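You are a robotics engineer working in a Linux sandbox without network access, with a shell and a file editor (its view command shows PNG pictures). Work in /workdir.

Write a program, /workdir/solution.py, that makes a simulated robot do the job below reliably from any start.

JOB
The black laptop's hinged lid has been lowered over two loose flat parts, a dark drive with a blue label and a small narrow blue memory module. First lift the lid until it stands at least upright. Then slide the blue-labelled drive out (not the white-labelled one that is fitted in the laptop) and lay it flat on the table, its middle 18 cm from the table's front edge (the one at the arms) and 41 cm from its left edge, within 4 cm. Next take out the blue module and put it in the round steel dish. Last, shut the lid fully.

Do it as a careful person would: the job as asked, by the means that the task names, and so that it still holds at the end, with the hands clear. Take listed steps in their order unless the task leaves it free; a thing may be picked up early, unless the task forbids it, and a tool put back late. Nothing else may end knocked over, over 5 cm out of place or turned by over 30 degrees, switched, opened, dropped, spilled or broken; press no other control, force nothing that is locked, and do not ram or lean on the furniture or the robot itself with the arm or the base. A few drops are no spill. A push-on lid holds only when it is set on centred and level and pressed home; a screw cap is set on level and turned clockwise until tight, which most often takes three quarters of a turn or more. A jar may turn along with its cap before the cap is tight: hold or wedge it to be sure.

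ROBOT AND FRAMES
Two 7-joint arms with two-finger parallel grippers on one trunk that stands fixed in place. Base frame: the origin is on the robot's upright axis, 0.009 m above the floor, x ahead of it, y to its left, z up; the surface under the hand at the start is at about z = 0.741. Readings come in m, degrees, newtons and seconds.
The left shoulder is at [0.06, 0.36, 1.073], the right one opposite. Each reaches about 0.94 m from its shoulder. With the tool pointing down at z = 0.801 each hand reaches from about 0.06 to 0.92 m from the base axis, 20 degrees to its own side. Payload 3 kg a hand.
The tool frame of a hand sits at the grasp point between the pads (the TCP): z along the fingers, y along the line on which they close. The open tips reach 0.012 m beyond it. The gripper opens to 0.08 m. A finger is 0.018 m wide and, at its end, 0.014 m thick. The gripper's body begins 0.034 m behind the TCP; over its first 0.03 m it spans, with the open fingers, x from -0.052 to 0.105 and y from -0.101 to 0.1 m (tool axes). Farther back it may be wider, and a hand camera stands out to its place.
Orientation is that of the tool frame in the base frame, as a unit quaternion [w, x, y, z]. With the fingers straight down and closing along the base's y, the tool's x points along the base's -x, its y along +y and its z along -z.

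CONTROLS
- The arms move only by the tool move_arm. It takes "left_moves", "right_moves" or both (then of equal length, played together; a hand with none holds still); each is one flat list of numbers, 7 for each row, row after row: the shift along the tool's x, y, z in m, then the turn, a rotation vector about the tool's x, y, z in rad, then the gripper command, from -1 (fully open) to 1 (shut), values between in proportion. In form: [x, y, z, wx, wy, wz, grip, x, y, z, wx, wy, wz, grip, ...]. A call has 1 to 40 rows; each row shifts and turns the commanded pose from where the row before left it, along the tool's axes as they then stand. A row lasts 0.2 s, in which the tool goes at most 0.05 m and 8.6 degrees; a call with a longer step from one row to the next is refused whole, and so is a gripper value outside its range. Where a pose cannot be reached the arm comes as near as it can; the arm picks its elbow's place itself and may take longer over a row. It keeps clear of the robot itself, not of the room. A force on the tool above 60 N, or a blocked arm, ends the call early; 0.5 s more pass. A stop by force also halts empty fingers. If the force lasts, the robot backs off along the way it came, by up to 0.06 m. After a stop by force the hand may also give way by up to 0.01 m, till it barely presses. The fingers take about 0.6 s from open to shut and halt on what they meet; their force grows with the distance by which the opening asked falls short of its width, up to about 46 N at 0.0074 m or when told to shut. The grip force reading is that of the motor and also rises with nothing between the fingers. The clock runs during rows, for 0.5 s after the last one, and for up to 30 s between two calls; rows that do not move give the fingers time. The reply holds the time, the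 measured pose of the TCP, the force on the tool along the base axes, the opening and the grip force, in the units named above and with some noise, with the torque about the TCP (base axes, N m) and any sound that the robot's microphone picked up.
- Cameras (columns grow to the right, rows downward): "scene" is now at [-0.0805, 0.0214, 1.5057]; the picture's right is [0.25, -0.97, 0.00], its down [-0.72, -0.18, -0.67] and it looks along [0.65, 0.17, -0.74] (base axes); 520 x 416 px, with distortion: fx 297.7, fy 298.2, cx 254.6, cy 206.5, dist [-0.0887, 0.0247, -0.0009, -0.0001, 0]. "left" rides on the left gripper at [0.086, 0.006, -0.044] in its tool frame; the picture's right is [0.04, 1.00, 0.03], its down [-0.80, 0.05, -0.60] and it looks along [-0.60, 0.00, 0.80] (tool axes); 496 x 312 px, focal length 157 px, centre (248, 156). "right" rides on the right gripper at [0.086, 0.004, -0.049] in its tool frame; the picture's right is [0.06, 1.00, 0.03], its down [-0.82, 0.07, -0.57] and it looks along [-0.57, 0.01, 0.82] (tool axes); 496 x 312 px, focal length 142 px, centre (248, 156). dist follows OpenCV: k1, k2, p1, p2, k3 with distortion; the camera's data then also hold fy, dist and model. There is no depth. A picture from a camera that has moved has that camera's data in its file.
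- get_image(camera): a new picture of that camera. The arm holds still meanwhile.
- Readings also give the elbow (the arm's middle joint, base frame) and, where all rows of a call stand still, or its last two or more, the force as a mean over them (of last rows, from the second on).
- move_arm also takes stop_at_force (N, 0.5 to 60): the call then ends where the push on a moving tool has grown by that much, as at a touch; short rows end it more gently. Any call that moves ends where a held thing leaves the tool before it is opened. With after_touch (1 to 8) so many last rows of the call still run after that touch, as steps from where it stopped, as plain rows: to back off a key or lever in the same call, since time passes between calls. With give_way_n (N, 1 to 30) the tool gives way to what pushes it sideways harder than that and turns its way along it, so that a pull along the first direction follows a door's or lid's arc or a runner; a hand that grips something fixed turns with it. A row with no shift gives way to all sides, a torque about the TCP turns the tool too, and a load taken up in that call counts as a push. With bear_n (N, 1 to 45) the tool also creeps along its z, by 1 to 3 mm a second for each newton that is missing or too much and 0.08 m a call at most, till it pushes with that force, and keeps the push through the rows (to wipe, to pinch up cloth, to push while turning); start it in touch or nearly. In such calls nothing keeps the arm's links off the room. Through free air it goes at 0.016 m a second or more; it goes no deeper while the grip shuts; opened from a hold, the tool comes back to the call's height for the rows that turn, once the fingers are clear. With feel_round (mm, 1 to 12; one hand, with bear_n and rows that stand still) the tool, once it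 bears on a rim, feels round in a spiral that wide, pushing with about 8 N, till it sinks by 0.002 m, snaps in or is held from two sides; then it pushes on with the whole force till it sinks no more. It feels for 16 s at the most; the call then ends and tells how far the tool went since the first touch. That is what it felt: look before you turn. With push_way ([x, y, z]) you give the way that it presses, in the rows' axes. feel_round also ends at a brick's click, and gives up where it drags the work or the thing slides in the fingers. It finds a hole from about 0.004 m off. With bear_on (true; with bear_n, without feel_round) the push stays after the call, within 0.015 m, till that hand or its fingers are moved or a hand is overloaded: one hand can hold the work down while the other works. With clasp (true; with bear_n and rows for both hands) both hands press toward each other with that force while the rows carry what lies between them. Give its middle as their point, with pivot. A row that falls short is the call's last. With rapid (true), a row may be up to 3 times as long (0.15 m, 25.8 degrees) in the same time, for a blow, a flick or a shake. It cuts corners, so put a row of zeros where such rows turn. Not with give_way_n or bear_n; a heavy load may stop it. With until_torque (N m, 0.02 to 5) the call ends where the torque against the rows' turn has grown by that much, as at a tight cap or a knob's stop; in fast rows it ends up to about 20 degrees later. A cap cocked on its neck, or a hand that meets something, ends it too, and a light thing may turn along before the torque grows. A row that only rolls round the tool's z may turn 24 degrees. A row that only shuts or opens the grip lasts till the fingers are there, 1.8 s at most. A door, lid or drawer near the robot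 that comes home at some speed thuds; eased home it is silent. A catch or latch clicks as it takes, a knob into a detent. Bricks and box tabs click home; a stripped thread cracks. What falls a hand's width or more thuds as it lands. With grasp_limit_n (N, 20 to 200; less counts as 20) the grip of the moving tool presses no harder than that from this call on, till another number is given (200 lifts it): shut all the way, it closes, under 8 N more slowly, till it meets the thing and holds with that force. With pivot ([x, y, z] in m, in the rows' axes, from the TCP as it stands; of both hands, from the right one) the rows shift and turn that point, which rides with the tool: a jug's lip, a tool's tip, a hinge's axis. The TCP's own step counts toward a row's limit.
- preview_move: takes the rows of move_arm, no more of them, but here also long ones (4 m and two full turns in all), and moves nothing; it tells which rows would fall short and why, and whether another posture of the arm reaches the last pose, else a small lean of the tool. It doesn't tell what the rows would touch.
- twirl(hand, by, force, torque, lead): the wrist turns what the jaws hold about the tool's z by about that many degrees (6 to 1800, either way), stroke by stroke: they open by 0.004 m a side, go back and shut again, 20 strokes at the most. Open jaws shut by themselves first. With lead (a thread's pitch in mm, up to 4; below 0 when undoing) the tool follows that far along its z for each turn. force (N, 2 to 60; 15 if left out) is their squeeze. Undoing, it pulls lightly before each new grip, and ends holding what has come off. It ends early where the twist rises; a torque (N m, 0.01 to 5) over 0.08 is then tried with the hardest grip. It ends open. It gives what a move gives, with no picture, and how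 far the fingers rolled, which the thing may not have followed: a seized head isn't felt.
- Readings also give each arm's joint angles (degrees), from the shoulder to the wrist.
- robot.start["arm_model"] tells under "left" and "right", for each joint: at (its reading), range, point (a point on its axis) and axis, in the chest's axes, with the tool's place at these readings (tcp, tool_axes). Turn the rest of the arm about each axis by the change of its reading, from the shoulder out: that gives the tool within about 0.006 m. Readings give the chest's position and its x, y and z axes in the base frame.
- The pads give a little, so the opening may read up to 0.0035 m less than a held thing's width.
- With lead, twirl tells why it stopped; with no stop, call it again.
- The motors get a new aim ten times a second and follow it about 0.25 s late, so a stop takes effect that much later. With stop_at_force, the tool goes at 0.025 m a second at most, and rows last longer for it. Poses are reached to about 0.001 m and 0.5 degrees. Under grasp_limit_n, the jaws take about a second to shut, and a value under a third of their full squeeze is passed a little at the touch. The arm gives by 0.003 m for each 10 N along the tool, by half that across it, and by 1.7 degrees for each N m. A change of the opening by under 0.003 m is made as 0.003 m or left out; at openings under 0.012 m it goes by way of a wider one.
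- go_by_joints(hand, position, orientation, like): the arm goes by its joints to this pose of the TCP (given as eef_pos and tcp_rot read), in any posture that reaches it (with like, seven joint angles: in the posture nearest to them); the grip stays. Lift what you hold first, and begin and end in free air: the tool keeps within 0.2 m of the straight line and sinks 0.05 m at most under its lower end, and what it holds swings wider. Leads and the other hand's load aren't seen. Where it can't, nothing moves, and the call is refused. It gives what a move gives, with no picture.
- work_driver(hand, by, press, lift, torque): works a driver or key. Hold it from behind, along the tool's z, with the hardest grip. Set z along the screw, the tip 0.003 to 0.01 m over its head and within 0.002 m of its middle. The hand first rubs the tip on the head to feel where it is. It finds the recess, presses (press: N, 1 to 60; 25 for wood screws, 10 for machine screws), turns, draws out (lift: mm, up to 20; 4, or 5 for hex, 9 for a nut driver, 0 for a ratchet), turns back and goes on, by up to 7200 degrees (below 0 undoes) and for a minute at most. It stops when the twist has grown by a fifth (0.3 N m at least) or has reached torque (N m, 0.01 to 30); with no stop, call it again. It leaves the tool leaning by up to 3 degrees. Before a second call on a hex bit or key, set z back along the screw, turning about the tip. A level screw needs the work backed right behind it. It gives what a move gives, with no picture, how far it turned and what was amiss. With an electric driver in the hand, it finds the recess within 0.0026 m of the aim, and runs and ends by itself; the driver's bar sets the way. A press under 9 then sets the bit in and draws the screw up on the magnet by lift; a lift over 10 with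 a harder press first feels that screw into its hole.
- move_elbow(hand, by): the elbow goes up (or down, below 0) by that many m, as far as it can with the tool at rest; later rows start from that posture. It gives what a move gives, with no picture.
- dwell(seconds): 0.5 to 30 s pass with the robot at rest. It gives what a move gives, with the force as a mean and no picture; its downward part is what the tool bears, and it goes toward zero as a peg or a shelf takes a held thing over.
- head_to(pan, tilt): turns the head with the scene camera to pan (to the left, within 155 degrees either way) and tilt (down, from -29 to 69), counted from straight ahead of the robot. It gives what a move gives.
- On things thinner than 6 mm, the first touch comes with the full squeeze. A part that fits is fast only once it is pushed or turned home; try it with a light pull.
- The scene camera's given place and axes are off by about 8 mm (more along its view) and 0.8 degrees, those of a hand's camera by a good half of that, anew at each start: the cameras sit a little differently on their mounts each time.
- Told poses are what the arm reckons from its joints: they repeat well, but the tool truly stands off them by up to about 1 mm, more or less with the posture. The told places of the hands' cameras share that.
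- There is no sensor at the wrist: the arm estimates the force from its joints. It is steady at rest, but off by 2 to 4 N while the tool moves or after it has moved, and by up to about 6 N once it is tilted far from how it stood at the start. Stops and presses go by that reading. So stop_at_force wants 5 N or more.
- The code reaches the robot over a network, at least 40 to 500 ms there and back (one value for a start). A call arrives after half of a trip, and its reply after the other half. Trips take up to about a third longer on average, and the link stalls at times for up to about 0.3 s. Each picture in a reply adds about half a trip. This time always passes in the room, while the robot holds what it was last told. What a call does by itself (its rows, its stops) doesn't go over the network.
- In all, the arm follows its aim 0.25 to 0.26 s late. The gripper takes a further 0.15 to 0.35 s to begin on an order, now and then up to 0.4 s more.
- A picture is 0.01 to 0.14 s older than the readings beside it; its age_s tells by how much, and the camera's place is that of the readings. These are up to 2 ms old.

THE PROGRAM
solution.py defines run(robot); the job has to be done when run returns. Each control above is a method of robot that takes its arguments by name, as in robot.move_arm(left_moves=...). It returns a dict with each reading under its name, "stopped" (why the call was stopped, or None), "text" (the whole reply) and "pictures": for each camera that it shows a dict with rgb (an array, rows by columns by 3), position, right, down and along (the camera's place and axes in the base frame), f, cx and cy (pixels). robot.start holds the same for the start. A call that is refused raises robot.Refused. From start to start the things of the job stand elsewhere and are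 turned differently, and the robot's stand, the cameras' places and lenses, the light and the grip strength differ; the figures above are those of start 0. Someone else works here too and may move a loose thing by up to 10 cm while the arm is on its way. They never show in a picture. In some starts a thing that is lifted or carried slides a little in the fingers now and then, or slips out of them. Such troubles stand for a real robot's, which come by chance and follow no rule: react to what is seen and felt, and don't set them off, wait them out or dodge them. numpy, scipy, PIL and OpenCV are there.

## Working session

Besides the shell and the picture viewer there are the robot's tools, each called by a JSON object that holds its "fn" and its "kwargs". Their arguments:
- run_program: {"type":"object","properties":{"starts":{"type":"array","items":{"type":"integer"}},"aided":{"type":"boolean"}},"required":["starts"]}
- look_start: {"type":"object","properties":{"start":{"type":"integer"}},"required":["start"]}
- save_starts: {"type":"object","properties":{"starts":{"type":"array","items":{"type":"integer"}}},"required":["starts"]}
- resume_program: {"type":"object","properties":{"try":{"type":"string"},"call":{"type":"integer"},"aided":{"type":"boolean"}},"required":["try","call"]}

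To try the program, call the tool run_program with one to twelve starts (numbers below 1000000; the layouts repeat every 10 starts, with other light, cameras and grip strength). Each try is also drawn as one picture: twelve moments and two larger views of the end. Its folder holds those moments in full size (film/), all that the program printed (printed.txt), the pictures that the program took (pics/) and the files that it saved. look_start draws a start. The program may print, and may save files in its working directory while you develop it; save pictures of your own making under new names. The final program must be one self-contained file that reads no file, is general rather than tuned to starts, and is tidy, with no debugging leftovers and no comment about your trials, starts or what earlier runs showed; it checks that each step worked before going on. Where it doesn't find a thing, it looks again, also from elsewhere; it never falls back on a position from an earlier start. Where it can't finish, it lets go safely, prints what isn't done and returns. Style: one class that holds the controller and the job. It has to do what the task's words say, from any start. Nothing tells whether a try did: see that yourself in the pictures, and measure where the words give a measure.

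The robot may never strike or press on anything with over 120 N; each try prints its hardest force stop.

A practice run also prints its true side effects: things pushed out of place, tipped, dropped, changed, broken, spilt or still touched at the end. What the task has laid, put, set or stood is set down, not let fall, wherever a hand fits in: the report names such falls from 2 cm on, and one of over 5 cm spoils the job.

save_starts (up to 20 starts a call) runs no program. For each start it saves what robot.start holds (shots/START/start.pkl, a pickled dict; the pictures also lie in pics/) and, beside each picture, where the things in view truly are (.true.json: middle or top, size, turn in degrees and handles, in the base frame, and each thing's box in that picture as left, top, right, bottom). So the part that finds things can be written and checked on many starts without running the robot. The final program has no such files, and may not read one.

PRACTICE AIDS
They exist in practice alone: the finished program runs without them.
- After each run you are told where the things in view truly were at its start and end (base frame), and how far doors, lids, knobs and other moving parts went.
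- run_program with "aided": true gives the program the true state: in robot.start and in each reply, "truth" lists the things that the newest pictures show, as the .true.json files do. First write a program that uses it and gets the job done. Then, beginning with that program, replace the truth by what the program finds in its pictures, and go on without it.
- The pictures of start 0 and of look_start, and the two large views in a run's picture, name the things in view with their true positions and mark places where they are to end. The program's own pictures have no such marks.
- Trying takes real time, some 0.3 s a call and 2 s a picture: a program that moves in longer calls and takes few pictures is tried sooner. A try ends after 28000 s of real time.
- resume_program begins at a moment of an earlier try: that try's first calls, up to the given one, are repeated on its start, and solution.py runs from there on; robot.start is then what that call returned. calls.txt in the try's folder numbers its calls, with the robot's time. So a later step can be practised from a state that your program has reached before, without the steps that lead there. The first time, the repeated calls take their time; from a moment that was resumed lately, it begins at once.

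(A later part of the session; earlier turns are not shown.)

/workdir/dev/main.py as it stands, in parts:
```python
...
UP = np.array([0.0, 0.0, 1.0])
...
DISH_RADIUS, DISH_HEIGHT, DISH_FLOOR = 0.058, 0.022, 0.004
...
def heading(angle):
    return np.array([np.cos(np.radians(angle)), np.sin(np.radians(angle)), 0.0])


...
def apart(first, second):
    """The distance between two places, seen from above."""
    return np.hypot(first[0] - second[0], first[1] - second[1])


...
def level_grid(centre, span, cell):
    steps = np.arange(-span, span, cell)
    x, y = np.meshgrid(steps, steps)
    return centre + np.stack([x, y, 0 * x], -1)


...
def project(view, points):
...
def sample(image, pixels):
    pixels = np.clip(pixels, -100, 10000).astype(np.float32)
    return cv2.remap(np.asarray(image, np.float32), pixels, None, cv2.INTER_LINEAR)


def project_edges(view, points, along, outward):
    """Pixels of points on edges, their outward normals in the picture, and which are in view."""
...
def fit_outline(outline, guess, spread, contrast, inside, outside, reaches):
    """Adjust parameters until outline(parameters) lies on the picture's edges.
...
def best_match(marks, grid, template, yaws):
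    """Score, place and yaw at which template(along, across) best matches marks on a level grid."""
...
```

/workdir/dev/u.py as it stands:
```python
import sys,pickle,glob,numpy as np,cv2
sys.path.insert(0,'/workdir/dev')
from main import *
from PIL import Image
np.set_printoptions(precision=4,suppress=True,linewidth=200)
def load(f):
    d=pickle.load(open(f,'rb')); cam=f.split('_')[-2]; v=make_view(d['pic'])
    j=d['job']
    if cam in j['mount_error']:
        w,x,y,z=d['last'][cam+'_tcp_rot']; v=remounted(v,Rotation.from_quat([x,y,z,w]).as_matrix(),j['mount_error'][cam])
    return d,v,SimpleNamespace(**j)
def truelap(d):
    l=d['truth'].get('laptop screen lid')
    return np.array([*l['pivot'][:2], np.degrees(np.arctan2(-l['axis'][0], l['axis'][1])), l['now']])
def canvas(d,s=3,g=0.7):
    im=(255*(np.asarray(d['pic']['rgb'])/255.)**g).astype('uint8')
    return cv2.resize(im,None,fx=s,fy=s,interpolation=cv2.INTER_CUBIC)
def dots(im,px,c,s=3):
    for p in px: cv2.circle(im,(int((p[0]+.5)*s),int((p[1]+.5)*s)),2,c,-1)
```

{"fn": "run_program", "kwargs": {"starts": [63,62,66,68,70,71,75,79], "aided": true}}

```text
start 63: the program ran to its end; ended at 727 s after 429 calls; force stops 1, the hardest at 60 N; side effects: none; picture: runs/024_start63/film.png
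truly, at the start (base frame, m): laptop screen lid middle [0.778, 0.003, 0.794], turned to 15.0 degrees (shut 0.0, open 130.0); solid state drive middle [0.714, -0.069, 0.762], turned 38.0 degrees; table front strip top [0.4, -0.374, 0.748], turned -93.0 degrees; steel screw dish middle [0.456, 0.103, 0.759], turned -63.0 degrees; tweezer leaf middle [0.626, -0.222, 0.753], turned to -0.0 degrees (shut 0.0, open 3.0); steel tweezers middle [0.626, -0.216, 0.749], turned 88.0 degrees; clear purple screwdriver middle [0.68, 0.202, 0.753], turned 19.0 degrees; yellow-capped precision screwdriver middle [0.72, -0.291, 0.753], turned 27.0 degrees
truly, at the end (base frame, m): laptop screen lid middle [0.772, 0.003, 0.769], turned to -0.0 degrees (shut 0.0, open 130.0); solid state drive middle [0.491, -0.471, 0.751], turned -15.0 degrees; table front strip top [0.4, -0.374, 0.748], turned -93.0 degrees; blue memory module middle [0.499, -0.441, 0.756], turned 94.0 degrees; steel screw dish middle [0.436, 0.197, 0.759], turned -64.0 degrees; old laptop keyboard middle [0.609, -0.575, 0.751], turned -147.0 degrees; tweezer leaf middle [0.626, -0.222, 0.753], turned to -0.0 degrees (shut 0.0, open 3.0); steel tweezers middle [0.626, -0.216, 0.749], turned 89.0 degrees; laptop top case middle [0.614, -0.58, 0.752], turned -147.0 degrees; clear purple screwdriver middle [0.68, 0.202, 0.753], turned 19.0 degrees; yellow-capped precision screwdriver middle [0.72, -0.291, 0.753], turned 27.0 degrees
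truly, parts that move: laptop screen lid turns from 0 (shut) to 130 (open) degrees: 15 at the start, -0 to 101.9 on the way, -0 at the end; tweezer leaf turns from 0 (shut) to 3 (open) degrees: -0 at the start, -0 to 2.3 on the way, -0 at the end; silver foil tape turns from 0 (shut) to 150 (open) degrees: -0 at the start, -0 to -0 on the way, -0 at the end; keyboard ribbon root turns from 0 (shut) to 80 (open) degrees: -1.8 at the start, -1.9 to -1.8 on the way, -1.9 at the end; keyboard ribbon fold turns from 0 (shut) to 80 (open) degrees: -1.6 at the start, -1.7 to -1.6 on the way, -1.7 at the end; touchpad ribbon fold turns from 0 (shut) to 80 (open) degrees: -0 at the start, -0.1 to -0 on the way, -0.1 at the end; keyboard ribbon end turns from 0 (shut) to 80 (open) degrees: -0 at the start, -0 to -0 on the way, -0 at the end
Stopped: the right hand did not get where it had to (out of reach). Not done: check that both parts still lie in their places; draw the hands back.

start 62: the program ran to its end; ended at 1024 s after 553 calls; force stops 0; side effects: none; picture: runs/024_start62/film.png
truly, at the start (base frame, m): laptop screen lid middle [0.789, -0.01, 0.795], turned to 15.0 degrees (shut 0.0, open 130.0); solid state drive middle [0.769, -0.082, 0.762], turned 87.0 degrees; table front strip top [0.388, -0.373, 0.749], turned -97.0 degrees; steel screw dish middle [0.501, 0.232, 0.76], turned -104.0 degrees; clear purple screwdriver middle [0.771, 0.209, 0.754], turned -9.0 degrees; left laptop speaker middle [0.703, 0.048, 0.756], turned -88.0 degrees; green socket board middle [0.82, 0.126, 0.758], turned -88.0 degrees; memory module middle [0.743, 0.029, 0.757], turned -88.0 degrees; tweezer leaf middle [0.622, -0.33, 0.754], turned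 to -0.0 degrees (shut 0.0, open 3.0); steel tweezers middle [0.623, -0.324, 0.75], turned 81.0 degrees; opened laptop middle [0.785, -0.01, 0.756], turned -88.0 degrees
truly, at the end (base frame, m): laptop screen lid middle [0.785, -0.01, 0.77], turned to -0.0 degrees (shut 0.0, open 130.0); solid state drive middle [0.48, -0.079, 0.753], turned 156.0 degrees; table front strip top [0.388, -0.373, 0.749], turned -97.0 degrees; blue memory module middle [0.418, 0.234, 0.754], turned 166.0 degrees; steel screw dish middle [0.428, 0.231, 0.76], turned -104.0 degrees; tweezer leaf middle [0.622, -0.33, 0.754], turned to -0.0 degrees (shut 0.0, open 3.0); steel tweezers middle [0.623, -0.324, 0.75], turned 81.0 degrees; old laptop keyboard middle [0.573, -0.588, 0.752], turned -94.0 degrees; laptop top case middle [0.58, -0.588, 0.753], turned -94.0 degrees; silver foil tape middle [0.604, -0.612, 0.755], turned to -0.0 degrees (shut 0.0, open 150.0); keyboard ribbon fold middle [0.655, -0.582, 0.765], turned to -1.6 degrees (shut 0.0, open 80.0); keyboard ribbon end middle [0.67, -0.581, 0.771], turned to -0.0 degrees (shut 0.0, open 80.0)
truly, parts that move: laptop screen lid turns from 0 (shut) to 130 (open) degrees: 15 at the start, -0 to 101.3 on the way, -0 at the end; tweezer leaf turns from 0 (shut) to 3 (open) degrees: -0 at the start, -0 to -0 on the way, -0 at the end; silver foil tape turns from 0 (shut) to 150 (open) degrees: -0 at the start, -0 to -0 on the way, -0 at the end; keyboard ribbon fold turns from 0 (shut) to 80 (open) degrees: -1.6 at the start, -1.6 to -1.6 on the way, -1.6 at the end; keyboard ribbon end turns from 0 (shut) to 80 (open) degrees: -0 at the start, -0 to -0 on the way, -0 at the end
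Done: the drive lies on the table, the module is in the dish and the lid is shut.

start 66: the program ran to its end; ended at 368 s after 208 calls; force stops 0; side effects: none; picture: runs/024_start66/film.png
truly, at the start (base frame, m): laptop screen lid middle [0.778, 0.026, 0.801], turned to 15.0 degrees (shut 0.0, open 130.0); solid state drive middle [0.773, -0.072, 0.769], turned 144.0 degrees; table front strip top [0.444, -0.39, 0.756], turned -87.0 degrees; steel screw dish middle [0.402, 0.092, 0.767], turned 103.0 degrees; tweezer leaf middle [0.705, -0.238, 0.761], turned to -0.0 degrees (shut 0.0, open 3.0); steel tweezers middle [0.705, -0.233, 0.756], turned 91.0 degrees; right laptop speaker middle [0.712, -0.061, 0.762], turned -71.0 degrees; long black and orange screwdriver middle [0.836, -0.167, 0.763], turned 5.0 degrees; thick black screwdriver middle [0.833, -0.184, 0.765], turned 9.0 degrees; clear purple screwdriver middle [0.63, 0.199, 0.761], turned 34.0 degrees; yellow-capped precision screwdriver middle [0.822, -0.259, 0.761], turned -13.0 degrees
truly, at the end (base frame, m): laptop screen lid middle [0.774, 0.026, 0.776], turned to -0.0 degrees (shut 0.0, open 130.0); solid state drive middle [0.481, -0.092, 0.759], turned 86.0 degrees; table front strip top [0.444, -0.39, 0.756], turned -87.0 degrees; blue memory module middle [0.407, 0.091, 0.761], turned -15.0 degrees; steel screw dish middle [0.403, 0.092, 0.767], turned 103.0 degrees; clear purple screwdriver middle [0.63, 0.199, 0.761], turned 34.0 degrees; old laptop keyboard middle [0.682, -0.565, 0.759], turned -122.0 degrees
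truly, parts that move: laptop screen lid turns from 0 (shut) to 130 (open) degrees: 15 at the start, -0 to 100.4 on the way, -0 at the end; tweezer leaf turns from 0 (shut) to 3 (open) degrees: -0 at the start, -0 to -0 on the way, -0 at the end
Done: the drive lies on the table, the module is in the dish and the lid is shut.

start 68: the program ran to its end; ended at 393 s after 196 calls; force stops 0; side effects: none; picture: runs/024_start68/film.png
truly, at the start (base frame, m): laptop screen lid middle [0.772, 0.025, 0.792], turned to 15.0 degrees (shut 0.0, open 130.0); solid state drive middle [0.728, -0.052, 0.76], turned -77.0 degrees; table front strip top [0.444, -0.38, 0.746], turned -88.0 degrees; steel screw dish middle [0.466, 0.23, 0.758], turned 151.0 degrees; tweezer leaf middle [0.676, -0.224, 0.751], turned to -0.0 degrees (shut 0.0, open 3.0); steel tweezers middle [0.68, -0.22, 0.747], turned 46.0 degrees; yellow-capped precision screwdriver middle [0.792, -0.25, 0.752], turned -4.0 degrees; long black and orange screwdriver middle [0.841, -0.165, 0.754], turned 4.0 degrees; thick black screwdriver middle [0.837, -0.182, 0.756], turned 8.0 degrees; clear purple screwdriver middle [0.658, 0.225, 0.751], turned 6.0 degrees; right laptop speaker middle [0.682, -0.036, 0.753], turned -89.0 degrees; slim pink screwdriver middle [0.816, -0.22, 0.75], turned 176.0 degrees
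truly, at the end (base frame, m): laptop screen lid middle [0.764, 0.03, 0.767], turned to -0.0 degrees (shut 0.0, open 130.0); solid state drive middle [0.49, -0.077, 0.75], turned -81.0 degrees; table front strip top [0.444, -0.38, 0.746], turned -88.0 degrees; blue memory module middle [0.385, 0.21, 0.752], turned 177.0 degrees; steel screw dish middle [0.384, 0.21, 0.758], turned 150.0 degrees; old laptop keyboard middle [0.652, -0.553, 0.749], turned -115.0 degrees; clear purple screwdriver middle [0.658, 0.225, 0.751], turned 6.0 degrees; laptop top case middle [0.659, -0.555, 0.751], turned -115.0 degrees; tweezer leaf middle [0.676, -0.224, 0.751], turned to -0.0 degrees (shut 0.0, open 3.0)
truly, parts that move: laptop screen lid turns from 0 (shut) to 130 (open) degrees: 15 at the start, -0 to 97.3 on the way, -0 at the end; tweezer leaf turns from 0 (shut) to 3 (open) degrees: -0 at the start, -0 to -0 on the way, -0 at the end; silver foil tape turns from 0 (shut) to 150 (open) degrees: -0 at the start, -0 to -0 on the way, -0 at the end
Done: the drive lies on the table, the module is in the dish and the lid is shut.

start 70: the program ran to its end; ended at 529 s after 268 calls; force stops 0; side effects: none; picture: runs/024_start70/film.png
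truly, at the start (base frame, m): laptop screen lid middle [0.736, 0.161, 0.787], turned to 15.0 degrees (shut 0.0, open 130.0); solid state drive middle [0.745, 0.078, 0.755], turned 166.0 degrees; table front strip top [0.43, -0.286, 0.741], turned -83.0 degrees; steel screw dish middle [0.31, 0.231, 0.752], turned -64.0 degrees; clear purple screwdriver middle [0.658, 0.37, 0.746], turned 61.0 degrees; tweezer leaf middle [0.63, -0.122, 0.746], turned to -0.0 degrees (shut 0.0, open 3.0); green socket board middle [0.694, 0.295, 0.75], turned -58.0 degrees; steel tweezers middle [0.633, -0.118, 0.742], turned 52.0 degrees; yellow-capped precision screwdriver middle [0.709, -0.161, 0.746], turned 30.0 degrees; left laptop speaker middle [0.633, 0.168, 0.748], turned -58.0 degrees; memory module middle [0.677, 0.172, 0.748], turned -58.0 degrees; slim pink screwdriver middle [0.732, -0.105, 0.745], turned -164.0 degrees; long black and orange screwdriver middle [0.806, -0.038, 0.749], turned 9.0 degrees; thick black screwdriver middle [0.804, -0.056, 0.751], turned 13.0 degrees; right laptop speaker middle [0.69, 0.062, 0.748], turned -58.0 degrees
truly, at the end (base frame, m): laptop screen lid middle [0.728, 0.157, 0.762], turned to -0.0 degrees (shut 0.0, open 130.0); solid state drive middle [0.452, 0.017, 0.744], turned 136.0 degrees; table front strip top [0.43, -0.286, 0.741], turned -83.0 degrees; blue memory module middle [0.311, 0.232, 0.746], turned -180.0 degrees; steel screw dish middle [0.31, 0.231, 0.752], turned -64.0 degrees; clear purple screwdriver middle [0.658, 0.37, 0.746], turned 61.0 degrees; old laptop keyboard middle [0.675, -0.446, 0.744], turned -29.0 degrees; laptop top case middle [0.677, -0.439, 0.745], turned -29.0 degrees; keyboard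 ribbon fold middle [0.703, -0.369, 0.757], turned to -1.6 degrees (shut 0.0, open 80.0); keyboard ribbon end middle [0.708, -0.355, 0.763], turned to -0.0 degrees (shut 0.0, open 80.0); green socket board middle [0.689, 0.292, 0.75], turned -58.0 degrees; silver foil tape middle [0.709, -0.428, 0.747], turned to -0.0 degrees (shut 0.0, open 150.0)
truly, parts that move: laptop screen lid turns from 0 (shut) to 130 (open) degrees: 15 at the start, -0 to 98.6 on the way, -0 at the end; tweezer leaf turns from 0 (shut) to 3 (open) degrees: -0 at the start, -0 to -0 on the way, -0 at the end; keyboard ribbon fold turns from 0 (shut) to 80 (open) degrees: -1.6 at the start, -1.6 to -1.6 on the way, -1.6 at the end; keyboard ribbon end turns from 0 (shut) to 80 (open) degrees: -0 at the start, -0 to -0 on the way, -0 at the end; silver foil tape turns from 0 (shut) to 150 (open) degrees: -0 at the start, -0 to -0 on the way, -0 at the end; keyboard ribbon root turns from 0 (shut) to 80 (open) degrees: -1.8 at the start, -1.8 to -1.8 on the way, -1.8 at the end
Done: the drive lies on the table, the module is in the dish and the lid is shut.

start 71: the program ran to its end; ended at 327 s after 182 calls; force stops 0; side effects: none; picture: runs/024_start71/film.png
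truly, at the start (base frame, m): laptop screen lid middle [0.732, 0.068, 0.794], turned to 15.0 degrees (shut 0.0, open 130.0); solid state drive middle [0.727, -0.006, 0.763], turned -36.0 degrees; table front strip top [0.428, -0.358, 0.749], turned -85.0 degrees; steel screw dish middle [0.326, 0.219, 0.76], turned -105.0 degrees; clear purple screwdriver middle [0.606, 0.228, 0.754], turned 16.0 degrees; green socket board middle [0.711, 0.206, 0.758], turned -67.0 degrees; left laptop speaker middle [0.632, 0.091, 0.755], turned -67.0 degrees; memory module middle [0.675, 0.088, 0.756], turned -67.0 degrees; opened laptop middle [0.729, 0.067, 0.756], turned -67.0 degrees
truly, at the end (base frame, m): laptop screen lid middle [0.725, 0.068, 0.769], turned to -0.0 degrees (shut 0.0, open 130.0); solid state drive middle [0.459, -0.052, 0.752], turned -89.0 degrees; table front strip top [0.428, -0.358, 0.749], turned -85.0 degrees; blue memory module middle [0.312, 0.224, 0.754], turned -16.0 degrees; steel screw dish middle [0.322, 0.222, 0.76], turned -104.0 degrees; clear purple screwdriver middle [0.606, 0.228, 0.754], turned 16.0 degrees; old laptop keyboard middle [0.664, -0.522, 0.752], turned -62.0 degrees; laptop top case middle [0.669, -0.518, 0.753], turned -62.0 degrees; keyboard ribbon fold middle [0.729, -0.473, 0.765], turned to -1.6 degrees (shut 0.0, open 80.0); keyboard ribbon end middle [0.741, -0.464, 0.77], turned to -0.0 degrees (shut 0.0, open 80.0)
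truly, parts that move: laptop screen lid turns from 0 (shut) to 130 (open) degrees: 15 at the start, -0 to 101.5 on the way, -0 at the end; keyboard ribbon fold turns from 0 (shut) to 80 (open) degrees: -1.6 at the start, -1.6 to -1.6 on the way, -1.6 at the end; tweezer leaf turns from 0 (shut) to 3 (open) degrees: -0 at the start, -0 to -0 on the way, -0 at the end; keyboard ribbon root turns from 0 (shut) to 80 (open) degrees: -1.8 at the start, -1.8 to -1.8 on the way, -1.8 at the end; keyboard ribbon end turns from 0 (shut) to 80 (open) degrees: -0 at the start, -0 to -0 on the way, -0 at the end
Done: the drive lies on the table, the module is in the dish and the lid is shut.

start 75: the program ran to its end; ended at 388 s after 183 calls; force stops 0; side effects: none; picture: runs/024_start75/film.png
truly, at the start (base frame, m): laptop screen lid middle [0.757, 0.078, 0.797], turned to 15.0 degrees (shut 0.0, open 130.0); solid state drive middle [0.746, -0.006, 0.766], turned -105.0 degrees; table front strip top [0.396, -0.324, 0.752], turned -90.0 degrees; steel screw dish middle [0.435, 0.113, 0.763], turned 167.0 degrees; tweezer leaf middle [0.646, -0.176, 0.757], turned to -0.0 degrees (shut 0.0, open 3.0); steel tweezers middle [0.649, -0.172, 0.752], turned 47.0 degrees
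truly, at the end (base frame, m): laptop screen lid middle [0.747, 0.077, 0.772], turned to -0.0 degrees (shut 0.0, open 130.0); solid state drive middle [0.454, -0.025, 0.755], turned -93.0 degrees; table front strip top [0.396, -0.324, 0.752], turned -90.0 degrees; blue memory module middle [0.436, 0.115, 0.757], turned 4.0 degrees; steel screw dish middle [0.435, 0.113, 0.763], turned 167.0 degrees; old laptop keyboard middle [0.604, -0.522, 0.755], turned -81.0 degrees; clear purple screwdriver middle [0.661, 0.292, 0.757], turned -19.0 degrees; laptop top case middle [0.611, -0.52, 0.756], turned -81.0 degrees; silver foil tape middle [0.639, -0.538, 0.758], turned to -0.0 degrees (shut 0.0, open 150.0); keyboard ribbon fold middle [0.682, -0.497, 0.768], turned to -1.6 degrees (shut 0.0, open 80.0); keyboard ribbon end middle [0.696, -0.493, 0.773], turned to -0.0 degrees (shut 0.0, open 80.0)
truly, parts that move: laptop screen lid turns from 0 (shut) to 130 (open) degrees: 15 at the start, -0 to 100.2 on the way, -0 at the end; tweezer leaf turns from 0 (shut) to 3 (open) degrees: -0 at the start, -0 to -0 on the way, -0 at the end; silver foil tape turns from 0 (shut) to 150 (open) degrees: -0 at the start, -0 to -0 on the way, -0 at the end; keyboard ribbon fold turns from 0 (shut) to 80 (open) degrees: -1.6 at the start, -1.6 to -1.6 on the way, -1.6 at the end; keyboard ribbon end turns from 0 (shut) to 80 (open) degrees: -0 at the start, -0 to -0 on the way, -0 at the end
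Done: the drive lies on the table, the module is in the dish and the lid is shut.

start 79: the program ran to its end; ended at 403 s after 235 calls; force stops 0; side effects: none; picture: runs/024_start79/film.png
truly, at the start (base frame, m): laptop screen lid middle [0.799, -0.05, 0.788], turned to 15.0 degrees (shut 0.0, open 130.0); solid state drive middle [0.774, -0.126, 0.757], turned -129.0 degrees; table front strip top [0.403, -0.416, 0.743], turned -97.0 degrees; steel screw dish middle [0.502, 0.139, 0.754], turned 114.0 degrees; tweezer leaf middle [0.665, -0.311, 0.748], turned to -0.0 degrees (shut 0.0, open 3.0); steel tweezers middle [0.669, -0.308, 0.743], turned 40.0 degrees; clear purple screwdriver middle [0.67, 0.14, 0.748], turned 37.0 degrees
truly, at the end (base frame, m): laptop screen lid middle [0.787, -0.047, 0.763], turned to -0.0 degrees (shut 0.0, open 130.0); solid state drive middle [0.482, -0.129, 0.746], turned -94.0 degrees; table front strip top [0.403, -0.416, 0.743], turned -97.0 degrees; blue memory module middle [0.5, 0.135, 0.748], turned 113.0 degrees; steel screw dish middle [0.502, 0.139, 0.754], turned 114.0 degrees; tweezer leaf middle [0.665, -0.311, 0.748], turned to -0.0 degrees (shut 0.0, open 3.0); keyboard ribbon end middle [0.666, -0.552, 0.764], turned to -0.0 degrees (shut 0.0, open 80.0); keyboard ribbon fold middle [0.656, -0.563, 0.759], turned to -1.6 degrees (shut 0.0, open 80.0); old laptop keyboard middle [0.598, -0.621, 0.746], turned -53.0 degrees; laptop top case middle [0.603, -0.616, 0.747], turned -53.0 degrees; silver foil tape middle [0.637, -0.619, 0.749], turned to -0.0 degrees (shut 0.0, open 150.0)
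truly, parts that move: laptop screen lid turns from 0 (shut) to 130 (open) degrees: 15 at the start, -0 to 101.7 on the way, -0 at the end; tweezer leaf turns from 0 (shut) to 3 (open) degrees: -0 at the start, -0 to -0 on the way, -0 at the end; keyboard ribbon end turns from 0 (shut) to 80 (open) degrees: -0 at the start, -0 to -0 on the way, -0 at the end; keyboard ribbon fold turns from 0 (shut) to 80 (open) degrees: -1.6 at the start, -1.6 to -1.6 on the way, -1.6 at the end; silver foil tape turns from 0 (shut) to 150 (open) degrees: -0 at the start, -0 to -0 on the way, -0 at the end
Done: the drive lies on the table, the module is in the dish and the lid is shut.
```

```bash
cd /workdir; python dev/sm.py runs/024_* | sed 's/: .*ok \(lean[0-9]* \)\?pkl[7-9]\.[0-9] /: /; s/no-m(p[0-9]*)/nm/g; s/no-d(p[0-9]*)/nd/g'; grep "^see\|^drop \|^pick\|^drag\|^carry\|truedish" runs/024_start63/log.txt | awk '/drop module dish 0.036/{f=1} f' | tr -d '\n' | sed 's/see p/\np/g; s/array//g; s/, /,/g; s/\(tip[-0-9.]*\) \[[^]]*\]/\1/g' | cut -c1-210 | head -24
```

```text
62: DROP(dish0.089) SLIP pkl-0.4 DROP(dish0.067) SLIP pkl-0.4 DROP(dish0.022) SLIP nm nm DRAG nm DRAG nm nm nm nm nm nm nm nm nm nm nm DRAG nm nm nm nm nm nm nm nm nm nm nm nm nm nm pkl45.6FAIL(w0.0359) nm nm nm pkl-0.3 ok nm pkl43.9FAIL(w0.0359) nm nm nm nm nm nm nm nm nm nm nm pkl45.0FAIL(w0.0361) nm nm nm nm nm nm nm nm nm nm nm pkl6.8FAIL(w0.0299) nm nm nm nm nm nm nm nm nm nm nm pkl6.5FAIL(w0.0299) nm nm nm nm nm nm nm nm nm nm nm pkl6.7FAIL(w0.0299) nm nm nm nm nm nm nm nm nm nm nm pkl6.4FAIL(w0.0299) nm nm nm nm nm nm nm nm nm nm nm pkl6.4FAIL(w0.0299) nm nm nm nm nm nm nm nm nm nm nm nm Il100 pin5.4 sw3N Il8 shut18.4 Il-1 pkr0.1 ok
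63: SLIP pkl0.5 DROP(dish0.081) SLIP pkl0.4 DROP(dish0.058) SLIP pkl0.6 DROP(dish0.036) SLIP nm pkl45.2FAIL(w0.0357) pkl0.7 SLIP nm nm nm nm Ir100 pin6.0 sw6N Ir8 shut11.1 Ir-1 DRAG DRAG DRAG DRAG DRAG DRAG DRAG DRAG DRAG DRAG !t699.0 the force on the tool DRAG nd nd nd nd nd
66: SLIP pkl-0.1 DROP(dish0.078) SLIP pkl-0.1 DROP(dish0.054) SLIP pkl0.0FAIL(w0.03) pkl-0.1 DROP(dish0.03) SLIP pkl6.9 ok Il99 pin5.5 sw5N Il10 shut11.6 Il-0
68: DROP(dish0.086) SLIP pkl-0.2 DROP(dish0.065) SLIP pkl-0.2 DROP(dish0.034) SLIP nm nm nm nm pkl-0.3 ok Il96 pin5.4 sw6N Il12 shut0.8 Il-1
70: SLIP pkl-0.4 DROP(dish0.081) SLIP pkl-0.3 DROP(dish0.056) SLIP pkl-0.4 DROP(dish0.032) SLIP DRAG nm DRAG nm pkl45.2FAIL(w0.041) nm nm nm nm nm nm nm nm nm nm DRAG nm nm nm nm nm nm nm nm nm nm nm Il97 pin5.0 sw7N Il9 shut6.5 Il-1 pkl-0.3 ok
71: DROP(dish0.085) SLIP pkl-0.4 DROP(dish0.06) SLIP pkl-0.4 DROP(dish0.025) SLIP pkl23.2 ok Il101 pin5.7 sw5N Il10 shut13.1 Il-0
75: DROP(dish0.089) SLIP pkl0.1 DROP(dish0.053) SLIP pkl0.0 DROP(dish0.026) SLIP pkl8.9 ok Il100 pin5.7 sw7N Il12(sh0.67 p25) shut5.7 Il0
79: SLIP pkl11.0 SLIP pkl0.0 DROP(dish0.083) SLIP pkl0.3 DROP(dish0.056) SLIP pkl0.2 DROP(dish0.029) SLIP nm nm pkl7.2 ok CLINGS Il100 pin5.3 sw4N Il11(sh0.58 p34) shut11.9 Il-4(e[-2.4, 0.6, -0.1, -4.5] p35)
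drop module dish 0.036carry left False tip33.4 0.0361
p41 module (([0.4893,0.1077,0.75  ]),10.9) [[0.489,0.109,0.749],-169.0,0] dish [ 0.4706 -0.0506]   truedish [[0.436,0.197,0.759],-64.0,0]
p42 module None [[0.489,0.109,0.749],-169.0,0] dish [ 0.4706 -0.0506]   truedish [[0.436,0.197,0.759],-64.0,0]pick left False tip45.2 0.0357
p43 module (([0.4884,0.1077,0.75  ]),10.1) [[0.489,0.109,0.749],-169.0,0] dish [ 0.4706 -0.0506]   truedish [[0.436,0.197,0.759],-64.0,0]
p44 module (([0.488 ,0.1063,0.75  ]),8.4) [[0.489,0.109,0.749],-169.0,0] dish [ 0.4706 -0.0506]   truedish [[0.436,0.197,0.759],-64.0,0]pick left True tip0.7 0.0209carry left False tip33.0 0.0
p45 module None [[0.472,-0.037,0.756],94.0,0] dish [ 0.4666 -0.0646]   truedish [[0.436,0.197,0.759],-64.0,0]
p46 module None [[0.472,-0.037,0.756],94.0,0] dish [ 0.4666 -0.0646]   truedish [[0.436,0.197,0.759],-64.0,0]
p47 module None [[0.472,-0.037,0.756],94.0,0] dish [ 0.4666 -0.0706]   truedish [[0.436,0.197,0.759],-64.0,0]
p48 module None [[0.472,-0.037,0.756],94.0,0] dish [ 0.4666 -0.0706]   truedish [[0.436,0.197,0.759],-64.0,0]
p49 module (([ 0.4588,-0.042 , 0.758 ]),74.3) [[0.472,-0.037,0.756],94.0,0] dish [ 0.4606 -0.0626]   truedish [[0.436,0.197,0.759],-64.0,0]
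p54 drive (([ 0.4694,-0.0766, 0.759 ]),74.6) [[0.471,-0.077,0.751],-16.0,0] dish [ 0.4706 -0.0686]   truedish [[0.436,0.197,0.759],-64.0,0]
p55 drive (([ 0.4695,-0.0769, 0.759 ]),74.6) [[0.471,-0.077,0.751],-16.0,0] dish [ 0.4706 -0.0686]   truedish [[0.436,0.197,0.759],-64.0,0]drag
p56 drive (([ 0.4645,-0.1159, 0.759 ]),74.5) [[0.466,-0.116,0.751],-16.0,0] dish [ 0.4666 -0.1106]   truedish [[0.436,0.197,0.759],-64.0,0]
p57 drive (([ 0.4648,-0.1155, 0.759 ]),74.5) [[0.466,-0.116,0.751],-16.0,0] dish [ 0.4646 -0.1066]   truedish [[0.436,0.197,0.759],-64.0,0]drag
p58 drive (([ 0.4658,-0.155 , 0.759 ]),74.5) [[0.467,-0.155,0.751],-16.0,0] dish [ 0.4686 -0.1486]   truedish [[0.436,0.197,0.759],-64.0,0]
p59 drive (([ 0.4659,-0.1547, 0.759 ]),74.5) [[0.467,-0.155,0.751],-16.0,0] dish [ 0.4666 -0.1466]   truedish [[0.436,0.197,0.759],-64.0,0]drag
p60 drive (([ 0.4617,-0.1927, 0.759 ]),74.5) [[0.463,-0.193,0.751],-16.0,0] dish [ 0.4646 -0.1866]   truedish [[0.436,0.197,0.759],-64.0,0]
p61 drive (([ 0.4618,-0.192 , 0.759 ]),74.4) [[0.463,-0.193,0.751],-16.0,0] dish [ 0.4626 -0.1846]   truedish [[0.436,0.197,0.759],-64.0,0]drag
p62 drive (([ 0.4568,-0.2306, 0.759 ]),74.7) [[0.458,-0.231,0.751],-16.0,0] dish [ 0.4606 -0.2246]   truedish [[0.436,0.197,0.759],-64.0,0]
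p63 drive (([ 0.457 ,-0.2301, 0.759 ]),74.6) [[0.458,-0.231,0.751],-16.0,0] dish [ 0.4586 -0.2226]   truedish [[0.436,0.197,0.759],-64.0,0]drag
p64 drive (([ 0.4504,-0.2628, 0.759 ]),74.2) [[0.452,-0.263,0.751],-16.0,0] dish [ 0.4526 -0.2566]   truedish [[0.436,0.197,0.759],-64.0,0]
p65 drive (([ 0.4508,-0.2614, 0.759 ]),74.5) [[0.452,-0.263,0.751],-16.0,0] dish [ 0.4506 -0.2546]   truedish [[0.436,0.197,0.759],-64.0,0]drag
p66 drive (([ 0.4515,-0.3022, 0.7595]),74.6) [[0.453,-0.303,0.751],-16.0,0] dish [ 0.4526 -0.2966]   truedish [[0.436,0.197,0.759],-64.0,0]
p67 drive (([ 0.4517,-0.3018, 0.759 ]),74.6) [[0.453,-0.303,0.751],-16.0,0] dish [ 0.4506 -0.2946]   truedish [[0.436,0.197,0.759],-64.0,0]drag
```

```bash
cd /workdir/dev; nproc; cat > td.py <<'EOF'
from u import *
from multiprocessing import Pool
def fd(view, around, span):
    def template(x, y):
        return np.where(np.hypot(x, y) < DISH_RADIUS, 1.0, -1.0 * (np.hypot(x, y) < 1.42 * DISH_RADIUS))
    grid = level_grid(around, span, 0.002)
    steel = np.where(view.wood, -1.0, (view.r > 0.22 * view.white) & (view.blueness < 0.1))
    score, middle, _ = best_match(sample(steel, project(view, grid)), grid, template, [0])
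    outward = np.array([heading(a) for a in range(0, 360, 6)])
    def outline(dish):
        return project_edges(view, np.r_[dish[:2], around[2]] + dish[2] * outward, np.cross(UP, outward), outward)
    dish, on, vis = fit_outline(outline, np.r_[middle[:2], DISH_RADIUS], np.array([0.01, 0.01, 0.001]), 100*view.redness, ~view.wood, view.wood, (10, 3))
    return score, middle, dish, on.sum(), vis.sum()
def one(f):
    try: d,v,j=load(f)
    except Exception as x: return None
    t=d['truth'].get('steel screw dish')
    if t is None: return None
    c=np.array(t['centre']); around=np.r_[c[:2]+[.013,-.021],j.table+DISH_HEIGHT]
    s,m,ds,on,vis=fd(v,around,0.25)
    return f,s,apart(m,c),apart(ds,c),ds[2],on,vis
if __name__=='__main__':
    fs=sorted(f for r in sys.argv[1:] for f in glob.glob(r+'/p*_x.pkl'))
    cv2.setNumThreads(1)
    with Pool() as p: R=[r for r in p.map(one,fs,20) if r]
    pickle.dump(R,open('/tmp/td.pkl','wb')); print(len(R))
EOF
time OMP_NUM_THREADS=1 python td.py ../runs/01[5-9]_* ../runs/02[0-4]_*; cat > td2.py <<'EOF'
import pickle,numpy as np
R=pickle.load(open('/tmp/td.pkl','rb'))
A=np.array([r[1:] for r in R],float); sc=np.array(['scene' in r[0] for r in R])
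np.set_printoptions(precision=3,suppress=True,linewidth=200)
good=A[:,2]<0.02
print('scene',len(A[sc]),'score',A[sc,0].min(),'err',A[sc,2].max(),'on',np.sort(A[sc,4])[:12])
H=~sc
for nm,m in (('good',H&good),('bad',H&~good)):
    print(nm,m.sum(),'on hist',np.histogram(A[m,4],range(0,66,5))[0],'score hist',np.histogram(A[m,0],np.arange(0.2,2.05,.1))[0])
print('old false',(H&(A[:,1]>.02)&(A[:,0]>1.05)).sum(),'old true',(H&(A[:,1]<.02)&(A[:,0]>1.05)).sum())
for lo in range(15,60,5):
    m=H&good&(A[:,4]>=lo)&(A[:,4]<lo+5+(lo==55))
    if m.any(): print(lo,m.sum(),'err mm',np.percentile(A[m,2],[50,90,100])*1e3,'old',np.percentile(A[m,1],[50,90,100])*1e3,'rad',np.percentile(A[m,3],[0,50,100])*1e3,'share',np.percentile(A[m,4]/A[m,5],[0,10,50]),'score',np.percentile(A[m,0],[0,10]))
b=np.where(H&~good)[0]
for i in b[np.argsort(-A[b,4])][:12]: print(R[i][0][8:],A[i])
print()
b=np.where(H&(A[:,1]<.02)&(A[:,0]>1.05))[0]
for i in b[np.argsort(A[b,4])][:12]: print(R[i][0][8:],A[i])
EOF
python td2.py
```

```text
2
1830
scene 55 score 1.7002979516983032 err 0.02943505682711203 on [60. 60. 60. 60. 60. 60. 60. 60. 60. 60. 60. 60.]
good 864 on hist [  2   3   6  13  55  75 101  72  73  70  91  90 213] score hist [  0   0   2   6  17  31  30  27  44  57  65  55  60  83  85 128 121  53]
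bad 911 on hist [357 343 169  28   3   2   8   0   1   0   0   0   0] score hist [ 74  88  99 149 189 201  60   5   4   2   0   0   0   0   0   0   0   0]
old false 12 old true 720
15 13 err mm [2.538 3.115 7.375] old [ 4.243 17.613 21.954] rad [57.265 58.332 60.436] share [0.395 0.625 0.95 ] score [0.487 0.497]
20 55 err mm [ 1.823  7.611 12.426] old [ 5.099 11.045 18.385] rad [56.666 58.685 62.214] share [0.4  0.78 1.  ] score [0.628 0.653]
25 75 err mm [ 1.698  8.4   15.66 ] old [ 5.099 11.259 15.297] rad [56.598 58.317 64.259] share [0.467 0.778 1.   ] score [0.764 0.835]
30 101 err mm [ 1.664  3.884 14.432] old [ 4.243  7.616 14.213] rad [56.78  58.371 62.97 ] share [0.5   0.833 0.944] score [0.864 1.037]
35 72 err mm [ 2.061  7.143 16.861] old [ 3.162  5.831 25.179] rad [57.16  58.486 60.683] share [0.633 0.65  0.914] score [1.029 1.161]
40 73 err mm [1.649 3.844 7.81 ] old [ 3.162  4.928 13.342] rad [57.169 58.197 60.363] share [0.667 0.733 0.952] score [1.129 1.367]
45 70 err mm [1.484 2.693 9.189] old [1.414 3.162 7.071] rad [56.9   58.029 60.092] share [0.75  0.782 0.895] score [1.23 1.4 ]
50 91 err mm [1.182 2.691 5.72 ] old [1.414 3.162 4.243] rad [56.617 58.179 61.069] share [0.833 0.833 0.883] score [1.355 1.503]
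55 303 err mm [1.471 3.759 5.399] old [1.414 4.243 5.831] rad [57.259 59.162 60.478] share [0.917 0.933 1.   ] score [1.568 1.694]
017_start37/p03_left_x.pkl [ 1.129  0.02   0.021  0.064 42.    42.   ]
022_start60/p23_left_x.pkl [ 0.794  0.236  0.235  0.047 34.    60.   ]
022_start60/p26_left_x.pkl [ 0.818  0.236  0.235  0.047 33.    60.   ]
022_start60/p25_left_x.pkl [ 0.802  0.237  0.236  0.046 33.    60.   ]
019_start40/p20_left_x.pkl [ 0.801  0.233  0.23   0.047 32.    60.   ]
019_start40/p17_left_x.pkl [ 0.818  0.233  0.231  0.047 32.    60.   ]
019_start40/p19_left_x.pkl [ 0.806  0.233  0.232  0.047 31.    60.   ]
017_start41/p17_left_x.pkl [ 0.502  0.292  0.285  0.047 31.    60.   ]
017_start40/p17_left_x.pkl [ 0.828  0.232  0.229  0.048 30.    60.   ]
017_start41/p15_left_x.pkl [ 0.516  0.293  0.286  0.047 29.    60.   ]
020_start51/p23_left_x.pkl [ 0.511  0.289  0.282  0.047 29.    60.   ]
024_start63/p02_left_x.pkl [ 0.692  0.022  0.024  0.054 23.    23.   ]

024_start70/p14_left_x.pkl [ 1.123  0.017  0.018  0.057  6.    37.   ]
023_start65/p16_left_x.pkl [ 1.201  0.017  0.001  0.058 21.    38.   ]
024_start75/p15_left_x.pkl [ 1.108  0.018  0.003  0.058 22.    35.   ]
024_start75/p16_left_x.pkl [ 1.181  0.017  0.002  0.058 23.    36.   ]
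024_start79/p18_left_x.pkl [ 1.058  0.006  0.003  0.058 23.    30.   ]
023_start65/p19_left_x.pkl [ 1.196  0.004  0.003  0.057 25.    32.   ]
023_start66/p25_left_x.pkl [ 1.154  0.01   0.002  0.058 25.    34.   ]
024_start70/p19_left_x.pkl [ 1.154  0.012  0.002  0.058 25.    35.   ]
024_start75/p17_left_x.pkl [ 1.223  0.014  0.002  0.058 27.    37.   ]
023_start66/p31_left_x.pkl [ 1.223  0.01   0.001  0.058 27.    36.   ]
023_start66/p34_left_x.pkl [ 1.222  0.008  0.001  0.058 27.    36.   ]
023_start66/p15_left_x.pkl [ 1.2    0.005  0.001  0.058 27.    36.   ]
real	0m55.697s
user	1m29.655s
sys	0m5.457s
```

```bash
cd /workdir/dev; cat > td3.py <<'EOF'
from u import *
R=pickle.load(open('/tmp/td.pkl','rb'))
n=0
for r in R:
    f,s,e0,e,rad,on,vis=r
    if 'scene' in f or int(f.split('/p')[-1].split('_')[0])<3: continue
    if s>0.85 and on>=21 and abs(rad-.0585)<.004:
        n+=1
        if e>0.0048:
            d,v,j=load(f); c=np.array(d['truth']['steel screw dish']['centre'])
            print(f[8:-11],np.round([s,e0*1e3,e*1e3,rad*1e3,on,vis],1),'cam',round(apart(v.place,c),2),round(v.place[2]-c[2],2), 'held' if j.held else '')
print(n)
EOF
python td3.py | tail -40; cd ..; for s in 62 70; do grep "^see\|^drop \|^pick\|^drag\|^carry\|truedish" runs/024_start$s/log.txt | awk '/drop module dish 0.0[23]2/{f=1} f' | tr -d '\n' | sed 's/see p/\np/g; s/array//g; s/, /,/g; s/\(tip[-0-9.]*\) \[[^]]*\]/\1/g' | cut -c1-190 | head -7; done
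```

```text
017_start43/p15_ [ 1.7  3.2  5.3 59.9 60.  60. ] cam 0.45 0.27 
017_start43/p17_ [ 1.7  4.2  5.  59.9 60.  60. ] cam 0.45 0.27 
019_start39/p11_ [ 1.2 11.4 10.5 58.1 35.  35. ] cam 0.28 0.12 
019_start42/p06_ [ 1.2  3.2  6.1 59.8 39.  60. ] cam 0.66 0.27 
019_start42/p17_ [ 1.2  1.4  5.5 59.5 39.  60. ] cam 0.65 0.27 
019_start42/p19_ [ 1.2  3.2  7.2 60.3 38.  60. ] cam 0.66 0.27 
019_start42/p20_ [ 1.2  1.4  5.3 59.4 39.  60. ] cam 0.65 0.27 
019_start52/p04_ [ 1.2 25.2 16.9 59.1 39.  60. ] cam 0.66 0.27 
019_start59/p13_ [ 1.   7.1  5.3 59.4 29.  29. ] cam 0.3 0.11 
019_start59/p25_ [ 1.2  7.1  5.9 59.1 35.  35. ] cam 0.3 0.11 
020_start44/p11_ [ 1.2  8.6  8.9 57.9 34.  34. ] cam 0.29 0.12 
020_start44/p21_ [ 1.1  9.5  9.2 58.  32.  32. ] cam 0.29 0.12 
020_start48/p03 [ 1.9  5.1  5.  60.1 60.  60. ] cam 0.15 0.35 
020_start59/p11_ [ 1.   9.1  7.4 59.1 30.  30. ] cam 0.3 0.11 
020_start59/p20_ [ 1.2  9.1  7.8 58.9 34.  34. ] cam 0.3 0.11 
021_start60/p15 [ 0.9 12.7  8.7 57.2 23.  26. ] cam 0.26 0.12 
021_start63/p13_ [ 1.3  5.1  5.  58.5 37.  37. ] cam 0.22 0.09 held
021_start66/p04 [ 1.6  3.2  5.2 59.7 45.  45. ] cam 0.3 0.27 
021_start66/p31 [ 1.3  3.2  5.8 59.6 39.  39. ] cam 0.31 0.26 
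021_start66/p33 [ 1.3  3.2  6.1 59.6 37.  37. ] cam 0.31 0.26 
021_start66/p34 [ 1.4  3.2  5.3 59.5 41.  41. ] cam 0.3 0.27 
022_start66/p04 [ 1.6  1.4  4.8 59.8 43.  43. ] cam 0.3 0.27 
022_start66/p29 [ 1.5  3.2  5.8 59.7 45.  45. ] cam 0.31 0.26 
022_start69/p34_ [ 0.9  7.1  7.5 58.7 28.  28. ] cam 0.29 0.11 
023_start62/p04_ [ 1.3 13.3  7.8 59.1 40.  60. ] cam 0.67 0.27 
023_start62/p33 [ 1.4  5.8  6.7 58.9 42.  60. ] cam 0.2 0.1 
023_start67/p03 [ 1.3  7.1  9.2 58.  45.  60. ] cam 0.25 0.11 
023_start67/p09_ [ 1.1 14.2 14.1 57.3 30.  60. ] cam 0.39 0.09 
023_start67/p24 [ 1.8  5.8  5.1 59.4 60.  60. ] cam 0.35 0.27 
024_start62/p04_ [ 1.3 11.4  7.2 59.1 40.  60. ] cam 0.67 0.27 
024_start63/p30_ [ 1.   7.1  7.2 58.5 38.  60. ] cam 0.28 0.09 held
024_start63/p31_ [ 1.5  3.2  4.9 59.  48.  60. ] cam 0.28 0.12 
024_start63/p52_ [ 1.7  5.1  5.4 59.5 60.  60. ] cam 0.56 0.27 
024_start63/p53_ [ 1.7  5.1  5.4 59.5 60.  60. ] cam 0.56 0.27 
024_start66/p04 [ 1.6  1.4  4.8 59.8 43.  43. ] cam 0.3 0.27 
024_start66/p29 [ 1.6  4.2  5.7 59.3 53.  53. ] cam 0.32 0.27 
024_start66/p30 [ 1.7  4.2  4.9 59.2 60.  60. ] cam 0.31 0.26 
024_start70/p21 [ 1.   5.8  5.2 57.7 29.  29. ] cam 0.18 0.11 
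024_start79/p36_ [ 1.   9.1  6.2 59.8 28.  28. ] cam 0.3 0.12 
773
drop module dish 0.022carry left False tip33.2 0.0361
p18 module None [[0.511,0.213,0.75],115.0,0] dish [0.5027 0.2305]   truedish [[0.43,0.232,0.76],-104.0,0]
p19 module None [[0.511,0.213,0.75],115.0,0] dish [0.5027 0.2305]   truedish [[0.43,0.232,0.76],-104.0,0]
p20 module (([ 0.4925,-0.0612, 0.7577]),176.4) [[0.511,0.213,0.75],115.0,0] dish [0.5027 0.2305]   truedish [[0.43,0.232,0.76],-104.0,0]drag
p21 module None [[0.511,0.213,0.75],115.0,0] dish [0.5027 0.2305]   truedish [[0.43,0.232,0.76],-104.0,0]
p22 module (([ 0.5082,-0.0685, 0.7517]),0.0) [[0.511,0.213,0.75],115.0,0] dish [0.5027 0.2305]   truedish [[0.43,0.232,0.76],-104.0,0]drag
p23 module None [[0.511,0.213,0.75],115.0,0] dish [0.5027 0.2305]   truedish [[0.43,0.232,0.76],-104.0,0]
drop module dish 0.032carry left False tip32.6 0.0356
p20 module (([0.4426,0.0504,0.7609]),180.0) [[0.311,0.232,0.746],-180.0,0] dish [0.3128 0.2322]   truedish [[0.31,0.231,0.752],-64.0,0]drag
p21 module None [[0.311,0.232,0.746],-180.0,0] dish [0.3128 0.2322]   truedish [[0.31,0.231,0.752],-64.0,0]
p22 module (([0.478 ,0.0256,0.7438]),90.0) [[0.311,0.232,0.746],-180.0,0] dish [0.3128 0.2322]   truedish [[0.31,0.231,0.752],-64.0,0]drag
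p23 module None [[0.311,0.232,0.746],-180.0,0] dish [0.3128 0.2322]   truedish [[0.31,0.231,0.752],-64.0,0]
p24 module (([0.4984,0.0227,0.7438]),180.0) [[0.311,0.232,0.746],-180.0,0] dish [0.3128 0.2322]   truedish [[0.31,0.231,0.752],-64.0,0]
p25 module (([0.4729,0.0565,0.7438]),0.0) [[0.311,0.232,0.746],-180.0,0] dish [0.3128 0.2322]   truedish [[0.31,0.231,0.752],-64.0,0]pick left False tip45.2 0.041
```

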